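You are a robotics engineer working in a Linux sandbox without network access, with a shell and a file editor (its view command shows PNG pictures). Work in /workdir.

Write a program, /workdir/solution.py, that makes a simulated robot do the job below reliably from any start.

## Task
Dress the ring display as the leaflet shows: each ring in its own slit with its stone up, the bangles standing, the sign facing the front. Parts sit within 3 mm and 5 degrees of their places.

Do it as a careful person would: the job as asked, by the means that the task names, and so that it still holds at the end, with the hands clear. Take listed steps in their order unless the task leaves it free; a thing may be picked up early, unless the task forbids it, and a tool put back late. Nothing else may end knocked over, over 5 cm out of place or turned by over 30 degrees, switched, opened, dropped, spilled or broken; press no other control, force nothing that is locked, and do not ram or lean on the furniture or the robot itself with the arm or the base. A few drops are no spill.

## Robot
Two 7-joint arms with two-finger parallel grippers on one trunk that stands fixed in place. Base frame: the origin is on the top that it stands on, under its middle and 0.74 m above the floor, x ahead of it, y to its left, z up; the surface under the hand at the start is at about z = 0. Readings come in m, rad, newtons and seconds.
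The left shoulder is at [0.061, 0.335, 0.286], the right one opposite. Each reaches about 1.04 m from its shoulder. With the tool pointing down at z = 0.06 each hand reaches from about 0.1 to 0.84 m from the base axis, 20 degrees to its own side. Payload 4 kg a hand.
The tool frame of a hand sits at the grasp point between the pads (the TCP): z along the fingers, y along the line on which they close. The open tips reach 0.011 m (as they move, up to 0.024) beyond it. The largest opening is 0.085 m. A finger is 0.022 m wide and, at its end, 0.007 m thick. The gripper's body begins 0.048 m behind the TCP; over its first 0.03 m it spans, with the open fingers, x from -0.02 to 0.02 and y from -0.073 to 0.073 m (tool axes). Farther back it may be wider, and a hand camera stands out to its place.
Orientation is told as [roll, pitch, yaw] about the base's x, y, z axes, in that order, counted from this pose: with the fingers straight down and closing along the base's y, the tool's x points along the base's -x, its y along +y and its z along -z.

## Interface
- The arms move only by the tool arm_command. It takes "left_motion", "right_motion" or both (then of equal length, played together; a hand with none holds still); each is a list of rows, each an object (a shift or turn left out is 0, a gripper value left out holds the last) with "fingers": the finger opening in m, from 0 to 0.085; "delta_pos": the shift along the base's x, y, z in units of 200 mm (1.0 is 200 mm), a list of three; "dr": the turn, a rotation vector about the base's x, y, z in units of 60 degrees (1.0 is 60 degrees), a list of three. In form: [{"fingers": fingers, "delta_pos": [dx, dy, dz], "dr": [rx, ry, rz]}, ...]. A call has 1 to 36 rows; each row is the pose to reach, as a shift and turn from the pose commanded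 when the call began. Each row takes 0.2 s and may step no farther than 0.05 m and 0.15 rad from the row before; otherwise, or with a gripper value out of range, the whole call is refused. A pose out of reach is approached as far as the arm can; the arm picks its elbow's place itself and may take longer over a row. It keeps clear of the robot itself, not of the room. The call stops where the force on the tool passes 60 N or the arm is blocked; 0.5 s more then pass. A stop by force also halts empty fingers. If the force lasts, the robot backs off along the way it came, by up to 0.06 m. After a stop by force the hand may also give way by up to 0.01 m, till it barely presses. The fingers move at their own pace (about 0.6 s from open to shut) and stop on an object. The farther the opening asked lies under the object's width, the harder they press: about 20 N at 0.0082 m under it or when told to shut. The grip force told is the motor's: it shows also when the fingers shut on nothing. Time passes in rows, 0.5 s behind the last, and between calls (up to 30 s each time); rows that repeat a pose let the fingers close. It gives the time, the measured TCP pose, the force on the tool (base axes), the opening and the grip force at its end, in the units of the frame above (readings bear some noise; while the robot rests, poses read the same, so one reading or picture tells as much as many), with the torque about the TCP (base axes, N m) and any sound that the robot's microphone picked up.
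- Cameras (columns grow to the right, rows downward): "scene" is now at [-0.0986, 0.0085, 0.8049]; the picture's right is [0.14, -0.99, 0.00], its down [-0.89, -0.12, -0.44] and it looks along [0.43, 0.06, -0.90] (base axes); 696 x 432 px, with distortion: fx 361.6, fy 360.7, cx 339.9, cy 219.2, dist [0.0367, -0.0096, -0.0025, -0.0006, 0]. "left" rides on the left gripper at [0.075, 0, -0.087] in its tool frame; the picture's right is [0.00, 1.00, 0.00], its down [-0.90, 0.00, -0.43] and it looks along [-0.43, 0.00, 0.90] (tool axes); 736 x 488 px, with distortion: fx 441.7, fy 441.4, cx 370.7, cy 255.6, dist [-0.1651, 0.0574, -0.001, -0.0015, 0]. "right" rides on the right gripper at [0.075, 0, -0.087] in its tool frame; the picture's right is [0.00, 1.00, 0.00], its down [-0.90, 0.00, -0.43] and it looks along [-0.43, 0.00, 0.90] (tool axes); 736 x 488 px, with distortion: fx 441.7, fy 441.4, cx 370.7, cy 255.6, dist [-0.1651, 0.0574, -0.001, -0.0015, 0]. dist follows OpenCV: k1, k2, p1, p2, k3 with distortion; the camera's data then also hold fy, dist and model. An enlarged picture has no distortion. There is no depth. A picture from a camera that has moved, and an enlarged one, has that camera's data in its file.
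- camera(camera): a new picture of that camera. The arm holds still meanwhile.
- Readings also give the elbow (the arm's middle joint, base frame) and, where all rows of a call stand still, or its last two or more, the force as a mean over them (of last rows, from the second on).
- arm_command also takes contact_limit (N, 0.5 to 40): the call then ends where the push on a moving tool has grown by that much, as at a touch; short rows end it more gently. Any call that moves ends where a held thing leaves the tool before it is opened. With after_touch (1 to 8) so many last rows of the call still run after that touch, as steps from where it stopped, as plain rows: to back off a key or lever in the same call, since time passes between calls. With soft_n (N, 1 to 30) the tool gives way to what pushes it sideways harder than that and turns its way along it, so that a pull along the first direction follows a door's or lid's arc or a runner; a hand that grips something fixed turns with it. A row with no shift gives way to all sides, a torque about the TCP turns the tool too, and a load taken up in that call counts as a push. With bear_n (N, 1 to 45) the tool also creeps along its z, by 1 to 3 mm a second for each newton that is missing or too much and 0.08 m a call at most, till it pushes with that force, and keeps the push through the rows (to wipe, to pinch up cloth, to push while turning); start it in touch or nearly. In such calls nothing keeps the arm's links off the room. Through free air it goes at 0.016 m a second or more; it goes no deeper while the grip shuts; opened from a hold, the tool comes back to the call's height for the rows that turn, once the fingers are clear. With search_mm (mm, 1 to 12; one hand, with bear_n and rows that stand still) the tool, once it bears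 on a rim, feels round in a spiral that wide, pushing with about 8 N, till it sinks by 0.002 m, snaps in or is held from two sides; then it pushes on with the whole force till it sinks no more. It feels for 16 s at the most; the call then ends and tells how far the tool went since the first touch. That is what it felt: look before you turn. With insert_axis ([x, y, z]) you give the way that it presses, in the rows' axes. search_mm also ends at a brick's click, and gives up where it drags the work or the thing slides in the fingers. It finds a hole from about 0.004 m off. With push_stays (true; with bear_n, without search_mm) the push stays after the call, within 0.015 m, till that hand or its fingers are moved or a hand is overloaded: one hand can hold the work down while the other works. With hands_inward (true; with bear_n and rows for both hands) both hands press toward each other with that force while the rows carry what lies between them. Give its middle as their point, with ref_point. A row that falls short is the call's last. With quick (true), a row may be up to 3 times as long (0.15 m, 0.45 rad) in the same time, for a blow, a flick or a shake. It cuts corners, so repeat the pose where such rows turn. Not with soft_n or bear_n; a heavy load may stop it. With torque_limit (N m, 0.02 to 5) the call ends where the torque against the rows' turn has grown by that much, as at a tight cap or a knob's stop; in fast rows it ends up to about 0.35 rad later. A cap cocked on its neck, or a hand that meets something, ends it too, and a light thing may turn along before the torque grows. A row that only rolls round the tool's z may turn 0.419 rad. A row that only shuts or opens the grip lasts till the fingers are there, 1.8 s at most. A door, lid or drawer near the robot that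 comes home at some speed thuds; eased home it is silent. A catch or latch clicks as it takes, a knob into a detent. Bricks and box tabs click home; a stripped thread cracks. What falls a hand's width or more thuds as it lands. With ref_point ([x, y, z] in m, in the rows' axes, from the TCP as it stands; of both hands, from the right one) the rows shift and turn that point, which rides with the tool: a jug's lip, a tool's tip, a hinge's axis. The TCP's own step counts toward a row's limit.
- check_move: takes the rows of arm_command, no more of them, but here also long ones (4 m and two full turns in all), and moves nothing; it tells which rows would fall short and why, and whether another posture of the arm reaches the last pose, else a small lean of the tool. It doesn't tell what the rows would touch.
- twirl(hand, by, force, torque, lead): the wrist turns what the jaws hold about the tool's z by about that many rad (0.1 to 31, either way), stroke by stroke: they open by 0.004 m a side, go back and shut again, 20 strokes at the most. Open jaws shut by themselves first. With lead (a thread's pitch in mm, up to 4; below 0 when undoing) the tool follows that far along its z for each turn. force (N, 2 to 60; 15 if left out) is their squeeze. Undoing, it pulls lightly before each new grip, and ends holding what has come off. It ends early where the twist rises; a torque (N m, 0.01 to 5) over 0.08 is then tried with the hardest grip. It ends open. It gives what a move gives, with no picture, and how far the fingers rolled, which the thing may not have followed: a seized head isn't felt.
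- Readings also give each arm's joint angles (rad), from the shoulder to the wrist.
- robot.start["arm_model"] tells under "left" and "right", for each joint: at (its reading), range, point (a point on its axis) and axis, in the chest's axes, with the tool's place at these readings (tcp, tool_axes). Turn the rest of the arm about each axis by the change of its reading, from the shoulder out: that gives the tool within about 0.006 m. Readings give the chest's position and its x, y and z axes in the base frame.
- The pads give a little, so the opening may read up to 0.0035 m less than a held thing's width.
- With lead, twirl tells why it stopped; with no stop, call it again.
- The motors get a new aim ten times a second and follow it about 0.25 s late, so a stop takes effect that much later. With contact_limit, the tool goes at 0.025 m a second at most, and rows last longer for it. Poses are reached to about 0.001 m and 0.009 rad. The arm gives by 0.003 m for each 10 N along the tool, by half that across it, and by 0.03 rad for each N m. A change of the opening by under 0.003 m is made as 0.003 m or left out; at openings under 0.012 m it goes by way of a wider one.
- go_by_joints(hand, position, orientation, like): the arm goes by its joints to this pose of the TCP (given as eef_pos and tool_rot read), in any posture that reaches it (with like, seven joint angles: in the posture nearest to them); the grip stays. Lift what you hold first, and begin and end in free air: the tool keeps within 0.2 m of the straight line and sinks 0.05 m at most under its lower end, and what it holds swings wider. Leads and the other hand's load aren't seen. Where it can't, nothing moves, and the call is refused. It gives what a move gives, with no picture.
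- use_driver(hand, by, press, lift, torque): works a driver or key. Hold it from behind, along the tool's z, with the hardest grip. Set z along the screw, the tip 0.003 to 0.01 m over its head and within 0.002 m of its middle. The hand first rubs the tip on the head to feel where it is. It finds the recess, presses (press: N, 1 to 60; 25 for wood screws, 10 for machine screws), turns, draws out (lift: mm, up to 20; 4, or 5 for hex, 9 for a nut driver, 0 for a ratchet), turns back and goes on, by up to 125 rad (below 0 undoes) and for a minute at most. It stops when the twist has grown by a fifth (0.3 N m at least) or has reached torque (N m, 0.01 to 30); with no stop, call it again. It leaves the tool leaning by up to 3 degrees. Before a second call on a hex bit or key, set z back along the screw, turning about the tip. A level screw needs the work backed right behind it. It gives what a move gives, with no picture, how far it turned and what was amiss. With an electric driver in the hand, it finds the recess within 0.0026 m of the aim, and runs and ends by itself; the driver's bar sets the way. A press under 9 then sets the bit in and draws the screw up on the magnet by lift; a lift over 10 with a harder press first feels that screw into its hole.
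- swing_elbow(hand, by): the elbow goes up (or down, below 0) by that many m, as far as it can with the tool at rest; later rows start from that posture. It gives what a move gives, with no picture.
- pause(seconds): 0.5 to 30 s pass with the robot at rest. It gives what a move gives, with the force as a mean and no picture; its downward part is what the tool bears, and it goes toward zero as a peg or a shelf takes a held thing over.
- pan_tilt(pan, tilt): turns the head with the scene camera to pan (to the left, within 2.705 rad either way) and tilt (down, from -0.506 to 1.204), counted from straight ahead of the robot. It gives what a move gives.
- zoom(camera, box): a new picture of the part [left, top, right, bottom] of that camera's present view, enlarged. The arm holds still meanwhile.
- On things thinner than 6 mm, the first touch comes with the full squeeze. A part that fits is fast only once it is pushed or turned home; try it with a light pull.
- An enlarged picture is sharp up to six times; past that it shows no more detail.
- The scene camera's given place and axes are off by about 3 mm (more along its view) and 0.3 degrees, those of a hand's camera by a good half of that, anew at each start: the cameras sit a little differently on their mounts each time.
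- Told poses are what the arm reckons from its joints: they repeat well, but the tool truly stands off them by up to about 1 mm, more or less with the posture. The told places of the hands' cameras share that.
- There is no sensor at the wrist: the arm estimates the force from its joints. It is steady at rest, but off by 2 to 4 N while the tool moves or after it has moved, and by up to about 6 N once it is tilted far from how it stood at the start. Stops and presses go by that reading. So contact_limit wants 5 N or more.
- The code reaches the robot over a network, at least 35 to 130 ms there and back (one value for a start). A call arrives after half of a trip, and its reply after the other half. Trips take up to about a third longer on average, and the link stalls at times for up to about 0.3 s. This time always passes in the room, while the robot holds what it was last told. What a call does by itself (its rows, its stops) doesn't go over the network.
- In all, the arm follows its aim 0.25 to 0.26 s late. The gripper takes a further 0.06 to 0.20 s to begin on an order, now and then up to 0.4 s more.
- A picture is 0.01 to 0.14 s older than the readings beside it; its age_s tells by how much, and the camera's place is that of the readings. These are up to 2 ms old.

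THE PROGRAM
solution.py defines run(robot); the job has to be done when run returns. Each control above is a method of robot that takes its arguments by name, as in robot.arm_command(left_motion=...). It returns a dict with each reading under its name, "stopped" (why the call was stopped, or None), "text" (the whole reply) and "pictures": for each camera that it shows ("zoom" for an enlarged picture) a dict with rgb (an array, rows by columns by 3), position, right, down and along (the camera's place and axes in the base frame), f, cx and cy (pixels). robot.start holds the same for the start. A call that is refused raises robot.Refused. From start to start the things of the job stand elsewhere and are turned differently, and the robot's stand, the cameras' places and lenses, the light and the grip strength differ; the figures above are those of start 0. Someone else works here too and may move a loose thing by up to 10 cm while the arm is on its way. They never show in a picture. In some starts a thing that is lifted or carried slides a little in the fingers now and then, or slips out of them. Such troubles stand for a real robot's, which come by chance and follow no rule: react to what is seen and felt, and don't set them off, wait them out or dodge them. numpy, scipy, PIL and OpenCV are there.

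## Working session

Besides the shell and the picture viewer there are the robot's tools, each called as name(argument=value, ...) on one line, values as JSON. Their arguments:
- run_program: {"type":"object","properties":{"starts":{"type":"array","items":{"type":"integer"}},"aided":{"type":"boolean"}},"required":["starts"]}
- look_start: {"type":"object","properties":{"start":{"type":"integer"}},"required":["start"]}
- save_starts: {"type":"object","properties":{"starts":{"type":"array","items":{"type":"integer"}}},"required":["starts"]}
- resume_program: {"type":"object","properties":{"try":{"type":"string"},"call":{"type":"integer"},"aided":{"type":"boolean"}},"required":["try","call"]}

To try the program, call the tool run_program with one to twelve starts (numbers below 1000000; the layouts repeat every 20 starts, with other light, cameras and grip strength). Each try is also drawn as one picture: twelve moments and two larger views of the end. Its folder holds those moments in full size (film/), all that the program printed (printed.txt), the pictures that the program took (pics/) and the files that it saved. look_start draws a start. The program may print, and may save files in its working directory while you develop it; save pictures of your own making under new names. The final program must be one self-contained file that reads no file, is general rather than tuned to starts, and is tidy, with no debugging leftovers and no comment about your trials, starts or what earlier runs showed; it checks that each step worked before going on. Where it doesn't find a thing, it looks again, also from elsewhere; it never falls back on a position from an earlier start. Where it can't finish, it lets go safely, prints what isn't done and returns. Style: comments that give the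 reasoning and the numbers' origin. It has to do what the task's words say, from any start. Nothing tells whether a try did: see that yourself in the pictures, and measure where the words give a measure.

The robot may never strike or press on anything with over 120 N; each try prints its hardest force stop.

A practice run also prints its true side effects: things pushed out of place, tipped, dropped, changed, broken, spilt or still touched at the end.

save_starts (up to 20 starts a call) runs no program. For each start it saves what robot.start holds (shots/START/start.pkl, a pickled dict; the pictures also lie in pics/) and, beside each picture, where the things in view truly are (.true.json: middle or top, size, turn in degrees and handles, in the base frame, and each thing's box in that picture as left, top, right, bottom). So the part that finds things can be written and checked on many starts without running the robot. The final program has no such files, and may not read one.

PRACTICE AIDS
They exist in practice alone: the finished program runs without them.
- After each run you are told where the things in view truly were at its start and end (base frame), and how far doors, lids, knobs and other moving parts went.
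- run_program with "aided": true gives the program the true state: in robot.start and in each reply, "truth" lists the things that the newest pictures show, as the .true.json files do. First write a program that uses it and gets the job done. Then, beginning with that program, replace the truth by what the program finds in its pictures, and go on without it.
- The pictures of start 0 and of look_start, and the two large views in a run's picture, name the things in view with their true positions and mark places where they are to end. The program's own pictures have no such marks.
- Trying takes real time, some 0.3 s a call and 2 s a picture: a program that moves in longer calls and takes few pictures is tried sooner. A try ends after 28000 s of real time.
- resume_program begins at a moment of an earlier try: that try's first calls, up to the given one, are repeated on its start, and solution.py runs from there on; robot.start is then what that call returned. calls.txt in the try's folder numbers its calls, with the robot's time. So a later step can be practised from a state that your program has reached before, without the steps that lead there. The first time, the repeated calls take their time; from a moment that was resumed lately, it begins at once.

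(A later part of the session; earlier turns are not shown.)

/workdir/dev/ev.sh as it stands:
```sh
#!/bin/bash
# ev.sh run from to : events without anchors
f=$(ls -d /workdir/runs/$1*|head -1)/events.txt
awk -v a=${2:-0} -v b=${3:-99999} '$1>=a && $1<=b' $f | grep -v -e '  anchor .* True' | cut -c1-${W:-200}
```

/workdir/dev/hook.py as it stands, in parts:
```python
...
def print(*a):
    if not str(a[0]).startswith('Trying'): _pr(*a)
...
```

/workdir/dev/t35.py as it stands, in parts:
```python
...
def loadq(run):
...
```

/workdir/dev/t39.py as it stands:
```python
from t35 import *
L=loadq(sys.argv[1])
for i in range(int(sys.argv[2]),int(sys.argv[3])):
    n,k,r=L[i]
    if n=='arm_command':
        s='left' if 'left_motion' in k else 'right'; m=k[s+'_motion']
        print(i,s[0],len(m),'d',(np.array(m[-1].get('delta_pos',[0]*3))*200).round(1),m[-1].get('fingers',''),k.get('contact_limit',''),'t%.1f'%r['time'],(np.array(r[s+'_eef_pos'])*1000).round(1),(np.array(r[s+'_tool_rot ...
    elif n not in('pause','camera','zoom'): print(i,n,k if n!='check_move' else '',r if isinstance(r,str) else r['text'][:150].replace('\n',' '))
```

```bash
cd /workdir && cat dev/t35.py; W=230 dev/ev.sh 024_start41 484 720 | grep -v -e swing -e 'host d'; W=200 dev/ev.sh 024_start42 440 620 | grep -v -e swing -e 'host d' -e 'no grip'
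```

```text
from lib import *
def loadq(run):
    f=open(glob.glob(f'/workdir/runs/{run}/log.pkl*')[0],'rb'); L=[]
    try:
        while 1:
            n,k,r=pickle.load(f)
            if isinstance(r,dict): r.pop('pictures',None)
            L.append((n,k,r))
    except Exception: pass
    return L
if __name__=='__main__':
  for run in sys.argv[1:]:
    L=loadq(run); print(run); last={}
    for i,(n,k,r) in enumerate(L):
        if n=='arm_command' and isinstance(r,dict):
            s='left' if 'left_motion' in k else 'right'
            p=np.array(r[s+'_eef_pos'])*1000; e=np.array(r[s+'_elbow'])*1000
            if (p[2]>400 or r['stopped'] and 'asked' not in r['stopped']) and i<500:
                if s in last and norm(last[s]-p)<5 and r['stopped']: continue
                last[s]=p
                print(i,s[0],p.round(),(np.array(r[s+'_tool_rot'])/DEG).round(),'elb',e.round(),np.array(r[s+'_joint angles']).round(1),(r['stopped'] or '')[:60][17:])
 484  624.0   touch F [-1.9 -0.3  1.9] off (0.0 -0.1 -0.3|0.2 -0.2 0.1)
 484  624.0   release off (0.0 -0.1 -0.3|0.2 -0.2 0.1) F [-1.9 -0.3  1.9]
 488  627.2   see block (247.2 -163.5 32.0|-0.0 -0.0 0.1) q0.68 c0.78 s0.30 / q0.68 c0.78 s0.30 m0.33 DONE off (0.4 0.1 -0.1|-0.0 -0.0 -0.0) T [ 254 -168   33] tilt 0
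 488  627.2 TAKE gold bangle (362.0 -299.8 44.1|0.0 0.8 0.2) left w6 c0.0 tool (362.5 -289.2 83.8|0.8 15.0 90.5) -> (231.2 -161.3 104.4|-0.0 3.0 90.1) 
 495  636.0   see gold bangle (362.5 -300.3 44.3|0.0 -0.8 -0.1) q0.62 c0.52 s0.16 / *q0.63 c0.54 s0.17 m0.54  T [ 369 -305   45] tilt 0
 500  639.4   see gold bangle (362.3 -300.2 44.3|-0.0 -0.1 0.2) q0.64 c1.26 s0.42 / *q0.64 c1.26 s0.42 m0.78  T [ 369 -305   45] tilt 0
 502  643.8   grasp gap 5.9 err (0.0 0.1 -0.3|0.3 0.1 -0.1)
 504  646.0 PUT gold bangle (362.5 -300.7 75.3|-0.0 -0.4 0.3) left w6 c0.0 tool (362.2 -289.9 115.3|-0.4 15.1 90.2) -> (231.2 -161.3 104.7|-0.0 3.1 90.1) 
 511  652.1   load d (0.5 1.6 -0.2|1.1 -0.7 -0.9) *q0.45 c0.67 s0.09 / q0.45 c0.69 s0.10 off (-0.1 7.4 24.2|0.0 -0.6 -0.9)T [ 238 -167   89] tilt 12
 513  657.3   touch F [-1.6  0.2  0.9] off (0.1 0.3 1.0|-0.0 0.1 -0.1)
 513  657.3   release off (0.1 0.3 1.0|-0.0 0.1 -0.1) F [-1.6  0.2  0.9]
 517  660.6   see gold bangle (229.9 -162.5 63.5|-0.0 0.1 1.8) q0.48 c0.74 s0.13 / q0.48 c0.74 s0.10 m0.77 DONE off (-0.7 0.9 0.2|0.0 0.1 1.7) T [ 238 -168   64] tilt 7
 517  660.6 TAKE silver bangle (324.0 -300.0 44.2|0.0 1.1 0.6) left w6 c0.0 tool (324.7 -289.4 83.9|1.2 15.0 90.9) -> (262.6 -161.1 104.4|-0.0 3.0 90.2) 
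 522  664.8   see silver bangle (324.2 -300.5 44.3|-0.0 0.2 -0.2) q0.62 c0.56 s0.18 / *q0.65 c0.54 s0.19 m0.59  T [ 331 -305   45] tilt 0
 526  667.4   see silver bangle (324.3 -300.6 44.1|-0.0 0.1 -0.0) q0.60 c1.26 s0.38 / *q0.59 c1.26 s0.37 m0.75  T [ 331 -305   45] tilt 0
 528  671.7   grasp gap 5.9 err (0.2 -0.3 -0.0|-0.1 -0.1 0.2)
 530  674.0 PUT silver bangle (324.4 -300.2 74.3|-0.0 0.1 -0.2) left w6 c0.0 tool (324.5 -289.7 114.2|0.1 14.9 89.8) -> (262.6 -161.3 104.5|-0.0 2.9 90.2) 
 537  678.8   load d (0.5 1.8 0.0|1.7 -0.6 -1.0) *q0.40 c0.72 s0.06 / q0.41 c0.71 s0.08 off (0.1 7.0 23.9|0.0 -0.7 -1.1)T [ 269 -167   85] tilt 12
 539  683.6   touch F [-0.6  1.1 -0.7] off (-0.0 1.2 4.1|-0.0 0.0 -0.0)
 540  685.1 TROUBLE the silver bangle did not go in
 540  685.1 PUT silver bangle (262.2 -163.5 87.6|12.0 0.0 0.3) left w6 c0.0 tool (261.9 -162.1 128.3|0.4 4.5 91.4) -> (262.5 -161.8 104.0|0.4 4.6 91.4) 
 547  689.3   load d (0.1 0.0 0.1|-0.0 0.0 -0.3) *q0.39 c0.71 s0.06 / q0.39 c0.70 s0.06 off (0.2 5.6 23.6|-0.0 0.1 -0.4)T [ 270 -168   84] tilt 11
 549  693.9   touch F [0.7 0.2 0.9] off (0.3 1.2 4.0|-0.0 0.0 -0.0)
 550  695.4 TROUBLE the silver bangle did not go in
 550  695.4 PUT silver bangle (261.9 -163.1 88.2|12.1 0.1 0.4) left w6 c0.0 tool (261.6 -161.7 128.8|0.4 4.5 91.9) -> (261.7 -161.9 103.9|0.3 4.5 91.8) 
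 557  699.5   load d (0.4 5.3 -3.2|35.4 0.7 0.2) q0.34 c0.71 s0.03 / q0.39 c0.70 s0.04 / *q0.39 c0.74 s0.05 off (0.3 20.8 10.9|-0.0 0.9 -0.3)T [ 269 -169   85] tilt 11
 557  699.5 TROUBLE the silver bangle has slid in the fingers
 557  699.5 PUT silver bangle (262.5 -157.2 86.0|47.4 0.8 0.8) left w6 c0.0 tool (261.8 -161.8 128.6|0.4 4.5 91.9) -> (261.1 -168.0 105.8|-0.4 3.9 91.7) 
 564  704.7   load d (0.1 -0.7 -0.0|-0.1 -0.4 -0.4) *q0.36 c0.75 s0.04 / q0.39 c0.75 s0.06 off (0.3 18.1 16.4|0.0 -0.2 -0.3)T [ 269 -174   87] tilt 12
 566  709.0   touch F [ 0.7  1.1 -0.1] off (0.3 5.6 4.8|-0.0 0.1 -0.1)
 567  710.3 TROUBLE the silver bangle did not go in
 567  710.3 PUT silver bangle (261.8 -163.3 87.4|47.8 0.1 0.9) left w6 c0.0 tool (260.6 -167.8 130.4|-0.3 4.0 92.4) -> (261.1 -167.7 106.3|-0.4 3.8 92.3) 
 574  714.4   load d (-0.3 0.3 -0.2|0.0 0.7 0.5) *q0.36 c0.75 s0.04 / q0.39 c0.75 s0.06 off (-0.6 17.7 16.4|0.0 0.5 0.4)T [ 269 -175   87] tilt 12
 576  719.1   touch F [-0.8  1.8  0.8] off (0.2 4.0 2.8|-0.0 -0.1 0.0)
 577  720.5 TROUBLE the silver bangle did not go in
 577  720.5 SET DOWN
 580  726.5   touch F [-1.8 -0.7  0.5] 
 580  726.5   release  F [-1.8 -0.7  0.5]
 582  728.8   lose silver bangle q0.39 c0.75 v0.38 / q0.50 c0.76 v0.54
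 595  737.3 SURVEY (260.7 -95.6 24.1|0.0 0.0 0.1) silver bangle (334.2 150.8 38.2|0.0 0.7 0.7)
 595  737.3 TAKE silver bangle (334.2 150.8 38.2|0.0 0.7 0.7) left w6 c0.0 tool (334.7 150.8 79.3|0.7 -0.0 90.7) -> (262.0 -163.5 104.5|0.0 0.0 90.3) 
 601  752.2   anchor left False q0.40 c0.03 s0.01 bias [-7.4  4.9 -0. ]
 601  752.2   see silver bangle (334.9 151.2 36.8|0.0 0.1 0.7) *q0.62 c0.84 s0.27 m0.79  T [342 146  40] tilt 7
 605  754.6   see silver bangle (334.4 150.5 39.1|0.0 0.0 1.0) *q0.55 c1.81 s0.43 m0.83  T [342 146  40] tilt 7
 607  758.4   grasp gap 5.6 err (0.1 -0.3 -0.8|0.0 0.1 0.1)
 609  760.6   lose silver bangle q0.62 c0.84 v0.18 / q0.55 c1.81 v0.20
 609  760.6 TROUBLE the silver bangle slipped out of the fingers
 609  760.6 TAKE sign (376.0 -55.1 46.9|-0.1 3.1 3.3) left w3 c0.0 tool (378.4 -54.9 90.6|3.1 0.1 93.3) -> (312.8 -163.5 106.4|0.0 0.0 90.1) 
 611  761.3 TROUBLE the left arm stopped short: stopped in row 1 (left hand): the held thing left the tool; the commanded pose is now the measured one
 611  761.3 TAKE sign (376.0 -55.1 46.9|-0.1 3.1 3.3) left w3 c0.0 tool (378.4 -54.9 90.6|3.1 0.1 93.3) -> (312.8 -163.5 106.4|0.0 0.0 90.1) 
 616  765.3   see sign (377.5 -52.4 45.1|2.7 7.8 -0.1) *q0.72 c0.31 s0.13 / q0.47 c0.32 s0.01 m0.71  T [386 -60  47] tilt 6
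 620  767.9   see sign (379.1 -54.7 46.6|0.2 6.2 0.1) *q0.72 c0.74 s0.28 / q0.50 c0.74 s0.09 m0.89  T [386 -60  47] tilt 6
 622  772.2   grasp gap 2.8 err (0.4 0.1 0.1|0.0 -0.1 0.1)
 624  774.5 PUT sign (378.8 -54.3 81.7|0.2 6.1 0.0) left w3 c0.0 tool (383.4 -54.8 125.2|6.1 -0.3 90.0) -> (312.8 -163.8 106.3|-0.0 -0.1 90.1) 
 631  779.2   load d (0.1 -0.2 0.2|-0.4 -0.2 -0.1) *q0.74 c0.33 s0.14 / q0.74 c0.33 s0.14 off (-0.1 -0.6 22.0|-0.5 0.0 0.0)T [ 320 -169   86] tilt 0
 633  783.9   release off (0.6 -0.3 -0.1|-0.0 0.0 -0.1) F [-1.2  1.1  3.7]
 637  787.8   see sign (313.7 -164.0 62.7|0.0 2.1 0.2) q0.56 c0.49 s0.13 / q0.53 c0.41 s0.08 m0.59 DONE off (0.9 -0.6 0.1|0.0 2.1 0.1) T [ 321 -169   64] tilt 2
 650  796.9 SURVEY (260.7 -95.6 24.1|0.0 0.0 0.1) silver bangle (298.9 136.3 10.7|20.3 86.9 20.2)
 650  796.9 TAKE silver bangle (298.9 136.3 10.7|20.3 86.9 20.2) right w61 c0.0 tool (300.9 139.8 27.8|0.0 0.0 -120.0) -> (360.0 61.0 175.1|-0.0 43.8 -90.1) HANDOVER (360.0 98.5 189.7|-43.8 -1.4 -1.4)
 656  811.1   see silver bangle (299.3 136.8 12.0|-110.4 89.8 -110.5) q0.77 c1.00 s0.47 / *q0.78 c1.00 s0.47 m0.76  T [307 132  12] tilt 90
 660  814.0   see silver bangle (299.4 137.0 11.6|-170.4 89.9 -170.5) q0.72 c2.00 s0.83 / *q0.70 c2.00 s0.81 m0.84  T [307 132  12] tilt 90
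 663  818.9   grasp gap 61.7 err (0.2 -0.2 -0.3|-0.1 -0.1 0.2)
 665  821.3 PUT silver bangle (299.6 136.6 47.3|-71.8 89.9 -72.0) right w62 c0.0 tool (301.6 140.2 63.8|0.1 -0.1 -120.2) -> (359.9 61.3 174.6|0.0 45.0 -90.0) HANDOVER (360.0 99.1 189.1|-45.0 0.0 0.0)
 672  827.0   anchor right False q0.64 c0.05 s0.02 bias [-8.   4.2 -0.4]
 672  827.0   load d (-0.2 0.0 -0.2|0.4 0.3 -0.5) *q0.74 c0.83 s0.36 / q0.73 c0.84 s0.36 T [368  65 160] tilt 130
 673  827.0 REFUSED go_by_joints it found no way there; nothing moved
 673  827.0 TROUBLE the left arm refused: it found no way there; nothing moved
 673  827.0 PUT silver bangle (359.6 69.6 160.1|60.6 45.7 90.1) right w62 c0.0 tool (359.7 61.0 174.6|-0.1 44.8 -90.2) -> (360.1 61.3 174.5|0.4 45.2 -89.4) HANDOVER (360.0 99.2 189.0|-45.2 0.0 0.0)
 681  836.3   anchor right False q0.62 c0.05 s0.02 bias [-8.   4.2 -0.4]
 681  836.3   load d (0.1 -0.0 -0.0|0.0 0.0 0.0) *q0.73 c0.83 s0.35 / q0.72 c0.84 s0.35 T [368  65 160] tilt 131
 682  836.3 REFUSED go_by_joints it found no way there; nothing moved
 682  836.3 TROUBLE the left arm refused: it found no way there; nothing moved
 682  836.3 PUT silver bangle (360.2 69.7 159.7|59.9 45.1 90.2) right w62 c0.0 tool (360.3 61.0 174.2|0.6 45.3 -89.1) -> (359.9 -14.6 98.7|-0.4 -44.8 90.5) HANDOVER (360.0 29.0 119.2|-44.8 -0.1 -0.1)
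 690  847.1   load d (0.6 -0.5 0.0|1.0 0.1 0.1) *q0.54 c0.85 s0.19 / q0.54 c0.85 s0.20 T [368  -5  90] tilt 50
 698  862.5   anchor left False q0.45 c0.37 s0.05 bias [-7.5  5.  -0.2]
 698  862.5   see silver bangle (360.8 0.1 89.9|-119.4 45.3 89.6) *q0.56 c0.73 s0.19 m0.76  T [368  -5  90] tilt 50
 702  865.0   see silver bangle (361.7 -0.6 89.4|-119.3 44.9 89.7) *q0.52 c1.60 s0.35 m0.83  T [368  -5  90] tilt 50
 704  869.5   grasp gap 5.9 err (-0.1 0.4 0.2|0.3 -0.2 0.1)
 704  869.5   release  F [ 1.3  0.1 -0.2]
 710  880.8 PUT silver bangle (361.7 -0.6 89.4|-119.3 44.9 89.7) left w6 c0.0 tool (362.5 28.2 118.4|-44.9 0.3 -0.6) -> (262.0 -163.4 104.2|0.0 -0.2 90.3) 
 720  896.9   load d (-0.1 0.3 -1.0|-0.8 0.0 0.1) *q0.47 c0.65 s0.10 / q0.47 c0.64 s0.10 off (-0.9 -21.1 -13.8|-0.0 -0.0 0.2)T [ 270 -169   89] tilt 23
 444  575.7   see gold bangle (366.9 -154.0 44.3|-0.0 0.1 -0.2) q0.64 c0.56 s0.19 / *q0.66 c0.60 s0.21 m0.67  T [ 369 -155   45] tilt 0
 448  578.2   see gold bangle (366.7 -154.2 44.6|-0.0 0.1 0.1) q0.63 c1.35 s0.45 / *q0.63 c1.34 s0.44 m0.81  T [ 369 -155   45] tilt 0
 450  582.4   grasp gap 6.1 err (0.6 -0.1 -0.4|0.1 0.1 0.2)
 452  584.8 PUT gold bangle (366.6 -153.9 74.8|-0.0 0.0 -0.1) left w6 c0.0 tool (366.6 -154.5 116.3|-0.0 0.1 89.9) -> (235.5 -17.7 105.0|-0.0 0.2 90.2) 
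 459  591.1   load d (0.2 1.7 0.3|1.4 -0.4 -0.5) *q0.40 c0.67 s0.06 / q0.39 c0.69 s0.06 off (0.3 1.8 25.1|0.0 -0.5 -0.4)T [238 -18  89] tilt 1
 461  596.1   touch F [-0.7 -0.7  2. ] off (0.4 0.3 1.0|-0.0 -0.1 0.2)
 461  596.1   release off (0.4 0.3 1.0|-0.0 -0.1 0.2) F [-0.7 -0.7  2. ]
 465  599.4   see gold bangle (235.6 -16.5 63.6|-0.1 0.3 0.8) q0.54 c0.76 s0.18 / q0.53 c0.73 s0.16 m0.92 DONE off (-0.1 0.6 0.2|0.0 0.3 0.6) T [238 -18  64] tilt 3
 465  599.4 TAKE silver bangle (328.5 -153.4 44.2|0.0 1.4 0.3) left w6 c0.0 tool (329.5 -153.3 85.3|1.4 -0.0 90.3) -> (267.6 -16.9 104.6|-0.0 0.1 90.1) 
 470  603.7   see silver bangle (329.0 -154.1 44.3|-0.0 0.1 -0.2) q0.64 c0.57 s0.19 / *q0.64 c0.58 s0.20 m0.66  T [ 331 -155   45] tilt 0
 474  606.4   see silver bangle (329.1 -154.0 44.0|-0.0 0.0 -0.0) q0.62 c1.31 s0.42 / *q0.62 c1.31 s0.41 m0.89  T [ 331 -155   45] tilt 0
 476  610.6   grasp gap 5.7 err (0.1 -0.3 -0.2|-0.2 0.3 0.1)
 478  613.0 PUT silver bangle (328.6 -153.8 75.3|-0.0 0.2 -0.1) left w6 c0.0 tool (328.7 -153.9 116.7|0.2 0.3 89.9) -> (267.6 -17.0 104.8|-0.0 0.3 90.1) 
 485  618.9   load d (0.3 1.5 0.5|1.3 0.0 -0.6) *q0.47 c0.69 s0.11 / q0.49 c0.67 s0.12 off (-0.1 1.9 25.2|-0.0 0.0 -0.9)T [269 -18  89] tilt 0
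 487  624.3   touch F [-0.8 -0.2  1.2] off (-0.1 0.1 0.7|0.0 0.1 0.1)
 487  624.3   release off (-0.1 0.1 0.7|0.0 0.1 0.1) F [-0.8 -0.2  1.2]
 491  628.3   see silver bangle (266.6 -16.4 63.5|-0.1 0.6 1.3) q0.52 c0.76 s0.16 / q0.52 c0.73 s0.15 m0.94 DONE off (-0.6 0.5 0.1|0.0 0.6 0.7) T [269 -18  64] tilt 4
 491  628.3 TAKE sign (381.0 90.8 46.6|-0.5 5.8 -0.5) left w3 c0.0 tool (385.4 91.1 90.2|5.8 0.5 89.6) -> (317.8 -16.8 106.4|0.0 0.0 90.0) 
 496  633.2   see sign (383.9 91.7 48.9|1.5 3.5 0.5) *q0.62 c0.56 s0.17 / q0.31 c0.32 s-0.01 m0.90  T [386  90  47] tilt 5
 500  636.1   see sign (383.4 90.7 47.5|-0.1 4.6 0.0) *q0.65 c0.99 s0.33 / q0.62 c0.99 s0.18 m0.79  T [386  90  47] tilt 5
 502  641.3   grasp gap 2.7 err (-0.0 0.6 0.1|0.1 0.2 0.1)
 504  643.7 PUT sign (382.7 91.4 81.7|-0.1 4.5 -0.1) left w3 c0.0 tool (386.1 91.5 125.3|4.5 0.2 89.9) -> (317.8 -16.8 106.4|-0.0 0.2 90.0) 
 511  648.7   load d (-0.1 -0.1 -0.6|0.0 -0.1 0.2) *q0.75 c0.34 s0.15 / q0.75 c0.33 s0.15 off (-0.2 0.4 21.5|0.3 -0.1 0.3)T [320 -17  85] tilt 0
 513  653.7   touch F [-0.1 -1.1  2. ] off (-0.4 -0.1 0.3|0.1 -0.1 -0.0)
 513  653.7   release off (-0.4 -0.1 0.3|0.1 -0.1 -0.0) F [-0.1 -1.1  2. ]
 517  657.0   see sign (320.7 -16.5 62.2|0.4 5.0 0.3) *q0.55 c0.72 s0.14 / q0.29 c0.40 s-0.01 m0.82 off (2.9 0.3 -0.4|0.4 5.0 0.3) T [323 -18  63] tilt 5
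 517  657.0 TAKE sign (320.7 -16.5 62.2|0.4 5.0 0.3) left w3 c0.0 tool (324.5 -16.8 105.9|5.0 -0.4 90.3) -> (317.8 -16.8 106.4|0.0 0.0 90.0) 
 522  660.6   see sign (321.6 -14.9 62.1|2.0 3.6 0.7) *q0.53 c0.52 s0.12 / q0.38 c0.30 s0.02 m0.87 off (3.8 2.0 -0.5|2.0 3.6 0.7) T [323 -18  63] tilt 5
 526  663.5   see sign (320.6 -17.0 62.8|-0.1 4.9 -0.0) *q0.60 c0.92 s0.26 / q0.56 c0.94 s0.12 m0.79 off (2.8 -0.2 0.2|-0.1 4.9 -0.0) T [323 -18  63] tilt 5
 528  668.6   grasp gap 2.7 err (0.3 0.1 -0.1|0.1 -0.1 0.2)
 530  670.8 PUT sign (320.4 -16.3 84.4|-0.1 4.8 -0.2) left w3 c0.0 tool (324.1 -16.6 128.2|4.8 0.0 89.8) -> (317.8 -17.2 106.5|-0.0 -0.1 90.0) 
 537  675.2   load d (-0.1 0.1 -0.2|0.1 -0.1 0.3) *q0.64 c0.34 s0.11 / q0.64 c0.34 s0.11 off (-0.9 0.2 21.8|0.0 0.1 0.2)T [319 -18  85] tilt 0
 539  680.3   touch F [-0.1 -0.7  2.2] off (0.0 -0.1 -0.1|0.0 0.2 0.2)
 539  680.3   release off (0.0 -0.1 -0.1|0.0 0.2 0.2) F [-0.1 -0.7  2.2]
 543  683.6   lose sign q0.39 c0.41 v0.24 / q0.29 c0.40 v0.00
 543  683.6 TROUBLE the sign is not where it was
 556  693.9   lose black ring q0.52 c0.62 v0.72 / q0.43 c0.47 v0.88
 556  693.9 SURVEY (265.8 51.1 24.1|0.0 0.0 0.0) black ring None; sign (318.5 -16.9 62.6|0.0 8.9 -1.0)
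 556  693.9 TAKE sign (318.5 -16.9 62.6|0.0 8.9 -1.0) left w3 c0.0 tool (325.3 -17.0 105.9|8.9 -0.0 89.0) -> (317.8 -16.8 106.4|0.0 0.0 90.0) 
 563  710.7   see sign (321.7 -15.3 62.0|1.8 5.1 0.8) *q0.54 c0.51 s0.12 / q0.38 c0.31 s0.02 m0.84 off (3.9 1.5 -0.6|1.8 5.1 0.8) T [323 -18  63] tilt 6
 567  713.8   see sign (321.2 -16.8 62.0|0.2 6.2 0.1) *q0.57 c0.94 s0.25 / q0.29 c0.86 s-0.04 m0.83 off (3.4 0.1 -0.6|0.2 6.2 0.1) T [323 -18  63] tilt 6
 569  718.6   grasp gap 2.7 err (-0.4 -0.3 0.1|-0.2 -0.1 0.1)
 571  720.8 PUT sign (321.1 -17.1 83.9|0.0 6.3 0.0) left w3 c0.0 tool (325.9 -16.7 127.4|6.3 -0.2 90.0) -> (317.8 -16.4 106.4|0.0 -0.1 90.0) 
 578  725.2   load d (-0.1 -0.2 0.3|-0.1 0.0 0.3) *q0.68 c0.34 s0.13 / q0.66 c0.33 s0.12 off (-0.2 -0.0 22.2|0.1 0.2 0.3)T [320 -18  86] tilt 0
 580  730.1   touch F [-0.4 -1.5  2.4] off (0.2 -0.3 -0.3|0.1 0.2 0.3)
 580  730.1   release off (0.2 -0.3 -0.3|0.1 0.2 0.3) F [-0.4 -1.5  2.4]
 584  733.8   see sign (317.9 -17.1 62.6|0.0 -0.1 0.1) q0.70 c0.41 s0.16 / q0.72 c0.40 s0.17 m0.79 DONE off (0.1 -0.2 -0.0|0.0 -0.1 0.1) T [320 -18  64] tilt 0
 597  743.1 TROUBLE the deck is not to be seen
 607  747.3 TROUBLE the deck is not to be seen
 617  751.4 SURVEY (265.8 51.1 24.1|0.0 0.0 0.0) black ring None
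```

```bash
cd /workdir && ls runs/024_start42 && cat > dev/t41.py <<'E'
from t35 import *
for run in sys.argv[1:]:
    L=loadq(run); hist={}
    for i,(n,k,r) in enumerate(L):
        if isinstance(r,dict) and r.get('truth'):
            tr=r['truth']; tr=tr['things'] if isinstance(tr,dict) else tr
            for x in tr:
                if ' ring' in x['name'] and 'pad' not in x['name'] and 'holder' not in x['name'] and abs(x['centre'][2]-.046)<.003:
                    h=hist.setdefault((x['name'],round(x['centre'][1]*20)),[])
                    if not h or h[-1][1]!=x['tilt']: h.append((round(r.get('time',0)),x['tilt']))
    print(run)
    for k,h in hist.items(): print(' ',k[0],h)
print([x for x in tr if 'bangle' in x['name'] or 'deck' in x['name'] or 'pearl' in x['name']]); print([x['name'] for x in tr])
E
cd dev && python t41.py 024_start40 024_start41 024_start42; cd ..; W=220 dev/ev.sh 024_start41 245 300; cd dev; python t39.py 024_start41 255 262
```

```text
calls.txt
events.txt
film
film.png
log.pkls
pics
printed.txt
solution.py
states.pkl
024_start40
  empty ring frame [(90, 1)]
  empty ring frame [(146, 6), (150, 0)]
  orange cocktail ring [(260, 2), (261, 1), (450, 2)]
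  red cocktail ring [(292, 0), (293, 2)]
  pink cocktail ring [(330, 2), (331, 1)]
  white pearl cocktail ring [(352, 1)]
  white pearl cocktail ring [(368, 1), (369, 3), (488, 4)]
  black cocktail ring [(400, 1), (401, 2), (657, 3)]
  purple cocktail ring [(416, 1)]
  purple cocktail ring [(432, 1), (433, 3)]
  green cocktail ring [(468, 1), (469, 0), (506, 2)]
  blue cocktail ring [(506, 2), (507, 3), (585, 4)]
024_start41
  empty ring frame [(102, 1)]
  empty ring frame [(129, 1)]
  orange cocktail ring [(217, 4)]
  orange cocktail ring [(227, 1), (228, 0), (270, 2)]
  red cocktail ring [(270, 1), (271, 3), (729, 4)]
  pink cocktail ring [(320, 1), (321, 2), (586, 3)]
  white pearl cocktail ring [(386, 24)]
  white pearl cocktail ring [(404, 1)]
  black cocktail ring [(455, 3), (456, 6), (469, 5), (479, 2), (480, 4), (608, 5)]
  purple cocktail ring [(505, 3)]
  purple cocktail ring [(516, 1), (517, 3), (684, 4)]
  green cocktail ring [(534, 4)]
  green cocktail ring [(544, 2), (545, 0), (562, 1), (684, 2)]
  blue cocktail ring [(564, 4)]
  blue cocktail ring [(585, 2), (586, 3)]
024_start42
  empty ring frame [(90, 0)]
  empty ring frame [(118, 0)]
  orange cocktail ring [(267, 2), (269, 1)]
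  red cocktail ring [(284, 3)]
  red cocktail ring [(300, 1)]
  pink cocktail ring [(322, 3)]
  pink cocktail ring [(340, 0), (341, 2)]
  white pearl cocktail ring [(385, 2), (386, 5)]
  black cocktail ring [(417, 10), (419, 69)]
  purple cocktail ring [(451, 1), (453, 4)]
  green cocktail ring [(493, 0), (494, 3)]
  blue cocktail ring [(514, 4)]
  blue cocktail ring [(532, 0), (552, 1)]
[{'name': 'white pearl cocktail ring', 'centre': [0.284, 0.134, 0.047], 'size': [0.021, 0.01, 0.029], 'yaw': 90.0, 'tilt': 5, 'foot_top_z': [0.032, 0.062]}, {'name': 'slotted bangle block', 'centre': [0.254, -0.018, 0.033], 'size': [0.058, 0.07, 0.026], 'yaw': 91.0, 'tilt': 0, 'foot_top_z': [0.02, 0.046]}, {'name': 'round gold display bangle', 'centre': [0.238, -0.018, 0.064], 'size': [0.062, 0.006, 0.062], 'yaw': -89.0, 'tilt': 3, 'foot_top_z': [0.031, 0.097]}, {'name': 'round silver display bangle', 'centre': [0.269, -0.018, 0.064], 'size': [0.062, 0.006, 0.062], 'yaw': -89.0, 'tilt': 4, 'foot_top_z': [0.031, 0.097]}]
['empty ring frame', 'slotted ring pad', 'empty ring frame', 'slotted ring pad', 'white pearl cocktail ring', 'pink cocktail ring', 'red cocktail ring', 'orange cocktail ring', 'blue cocktail ring', 'green cocktail ring', 'purple cocktail ring', 'black cocktail ring', 'slotted bangle block', 'round gold display bangle', 'round silver display bangle', 'new season sign']
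 245  323.2   host d (-0.0 0.0 0.0|0.0 -0.0 -0.0) q0.60 c0.71 s0.21
 245  323.2   see pink ring (256.0 -12.3 42.4|2.8 0.7 -0.9) q0.51 c0.70 s0.14 / q0.51 c0.68 s0.14 m0.66 DONE off (0.3 -0.0 0.2|2.8 0.5 -0.8) T [264 -17  46] tilt 2
 245  323.2 TAKE pearl ring (212.3 -345.9 25.8|-2.7 -0.6 -0.7) left w10 c0.0 tool (206.9 -344.2 61.3|2.7 0.6 179.3) -> (281.9 -12.3 78.6|-0.1 0.2 -0.1) 
 247  325.5   swing  [0.207, 0.189, 0.6539]
 252  334.5   see pearl ring (212.2 -345.6 25.6|-1.7 0.5 0.1) q0.51 c0.60 s0.12 / *q0.48 c0.62 s0.11 m0.72  T [ 219 -350   30] tilt 1
 256  338.0   see pearl ring (212.3 -345.6 25.8|-1.6 0.3 0.1) q0.52 c1.24 s0.27 / *q0.51 c1.26 s0.26 m0.73  T [ 219 -350   30] tilt 1
 260  345.2 TROUBLE the fingers did not shut on the pearl ring as they should
 260  345.2 TAKE pearl ring (212.3 -345.6 25.8|-1.6 0.3 0.1) left w10 c0.0 tool (217.4 -344.6 61.3|-1.6 0.3 0.1) -> (281.9 -12.3 78.6|-0.1 0.2 -0.1) 
 267  357.6   see pearl ring (212.2 -345.7 25.6|23.9 0.7 0.3) q0.67 c0.58 s0.20 / *q0.58 c0.61 s0.17 m0.90  T [ 219 -352   30] tilt 22
 267  357.6 TROUBLE the pearl ring lies otherwise than it seemed to
 267  357.6 TAKE pearl ring (212.2 -345.7 25.6|23.9 0.7 0.3) right w10 c1.0 tool (212.9 -360.3 58.6|-24.4 -11.6 -174.8) -> (276.7 -12.3 79.1|-0.1 -11.8 -0.1) 
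 277  378.5   see pearl ring (212.2 -345.8 25.5|23.2 0.1 -0.0) q0.43 c0.65 s0.08 / *q0.42 c0.66 s0.08 m0.98  T [ 219 -352   30] tilt 22
 281  381.1   see pearl ring (212.3 -345.9 25.5|23.3 0.7 -1.0) q0.41 c1.27 s0.14 / *q0.41 c1.31 s0.13 m0.97  T [ 219 -352   30] tilt 22
 283  384.8   grasp gap 9.9 err (0.2 -0.0 -0.2|-0.0 0.2 -0.2)
 285  387.1 PUT pearl ring (211.7 -345.8 57.9|23.3 0.7 -0.8) right w10 c0.0 tool (212.3 -360.2 91.1|-23.8 -11.5 -176.1) -> (276.4 -12.3 79.2|-0.1 -11.6 -0.1) 
 294  399.1   load d (0.4 0.2 0.1|0.6 -0.2 1.9) *q0.39 c0.81 s0.05 / q0.39 c0.78 s0.07 off (1.7 0.9 20.6|0.8 -0.0 1.8)T [282 -17  68] tilt 1
 294  399.1   host d (0.0 -0.1 0.0|0.0 -0.0 -0.0) q0.50 c0.77 s0.15
 296  403.1   release off (-0.4 0.0 1.4|-0.0 0.0 -0.1) F [ 1.8  0.9 -0.3]
 300  406.4   host d (-0.2 0.1 0.0|-0.0 -0.0 0.1) q0.49 c0.77 s0.15
 300  406.4   see pearl ring (277.0 -12.4 42.4|1.3 1.0 0.6) q0.60 c0.70 s0.21 / q0.59 c0.66 s0.18 m0.35 DONE off (0.4 -0.1 0.2|1.3 0.8 0.6) T [285 -17  47] tilt 1
 300  406.4 TAKE black ring (212.3 -280.2 25.5|1.1 -0.1 1.1) left w12 c0.0 tool (217.2 -280.7 60.1|1.1 -0.1 1.1) -> (210.1 -79.5 77.9|0.1 -0.3 179.9) 
257 l 7 d [ -0.3  -0.3 -12.3]  6 t340.4 [ 214.7 -349.4   62.5] [   1.8   -0.4 -179.9] gap 21.7 0.1 [ 0.8  0.7 -0.2] [ 1.5  1.2  0.5  0.7 -0.5  1.3 -1.2] 
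258 l 1 d [0 0 0] 0.0  t341.5 [ 215.  -350.6   66.7] [   2.    -0.3 -180. ] gap 0.0 24.2 [ 0.2 -0.9  4. ] [ 1.5  1.2  0.5  0.7 -0.5  1.3 -1.2] 
259 l 1 d [0 0 0] 0.0217  t343.9 [ 215.  -350.5   65.6] [   1.5   -0.3 -179.9] gap 22.0 0.1 [0.1 0.2 0.4] [ 1.5  1.2  0.5  0.7 -0.5  1.3 -1.2] 
260 l 3 d [ 0.1  0.7 25. ]   t345.2 [ 214.4 -348.2   86.7] [   1.5   -0.3 -180. ] gap 22.0 0.1 [ 0.6  1.  -0.7] [ 1.5  1.2  0.5  0.7 -0.5  1.4 -1.2] 
261 check_move  every row is in reach
```

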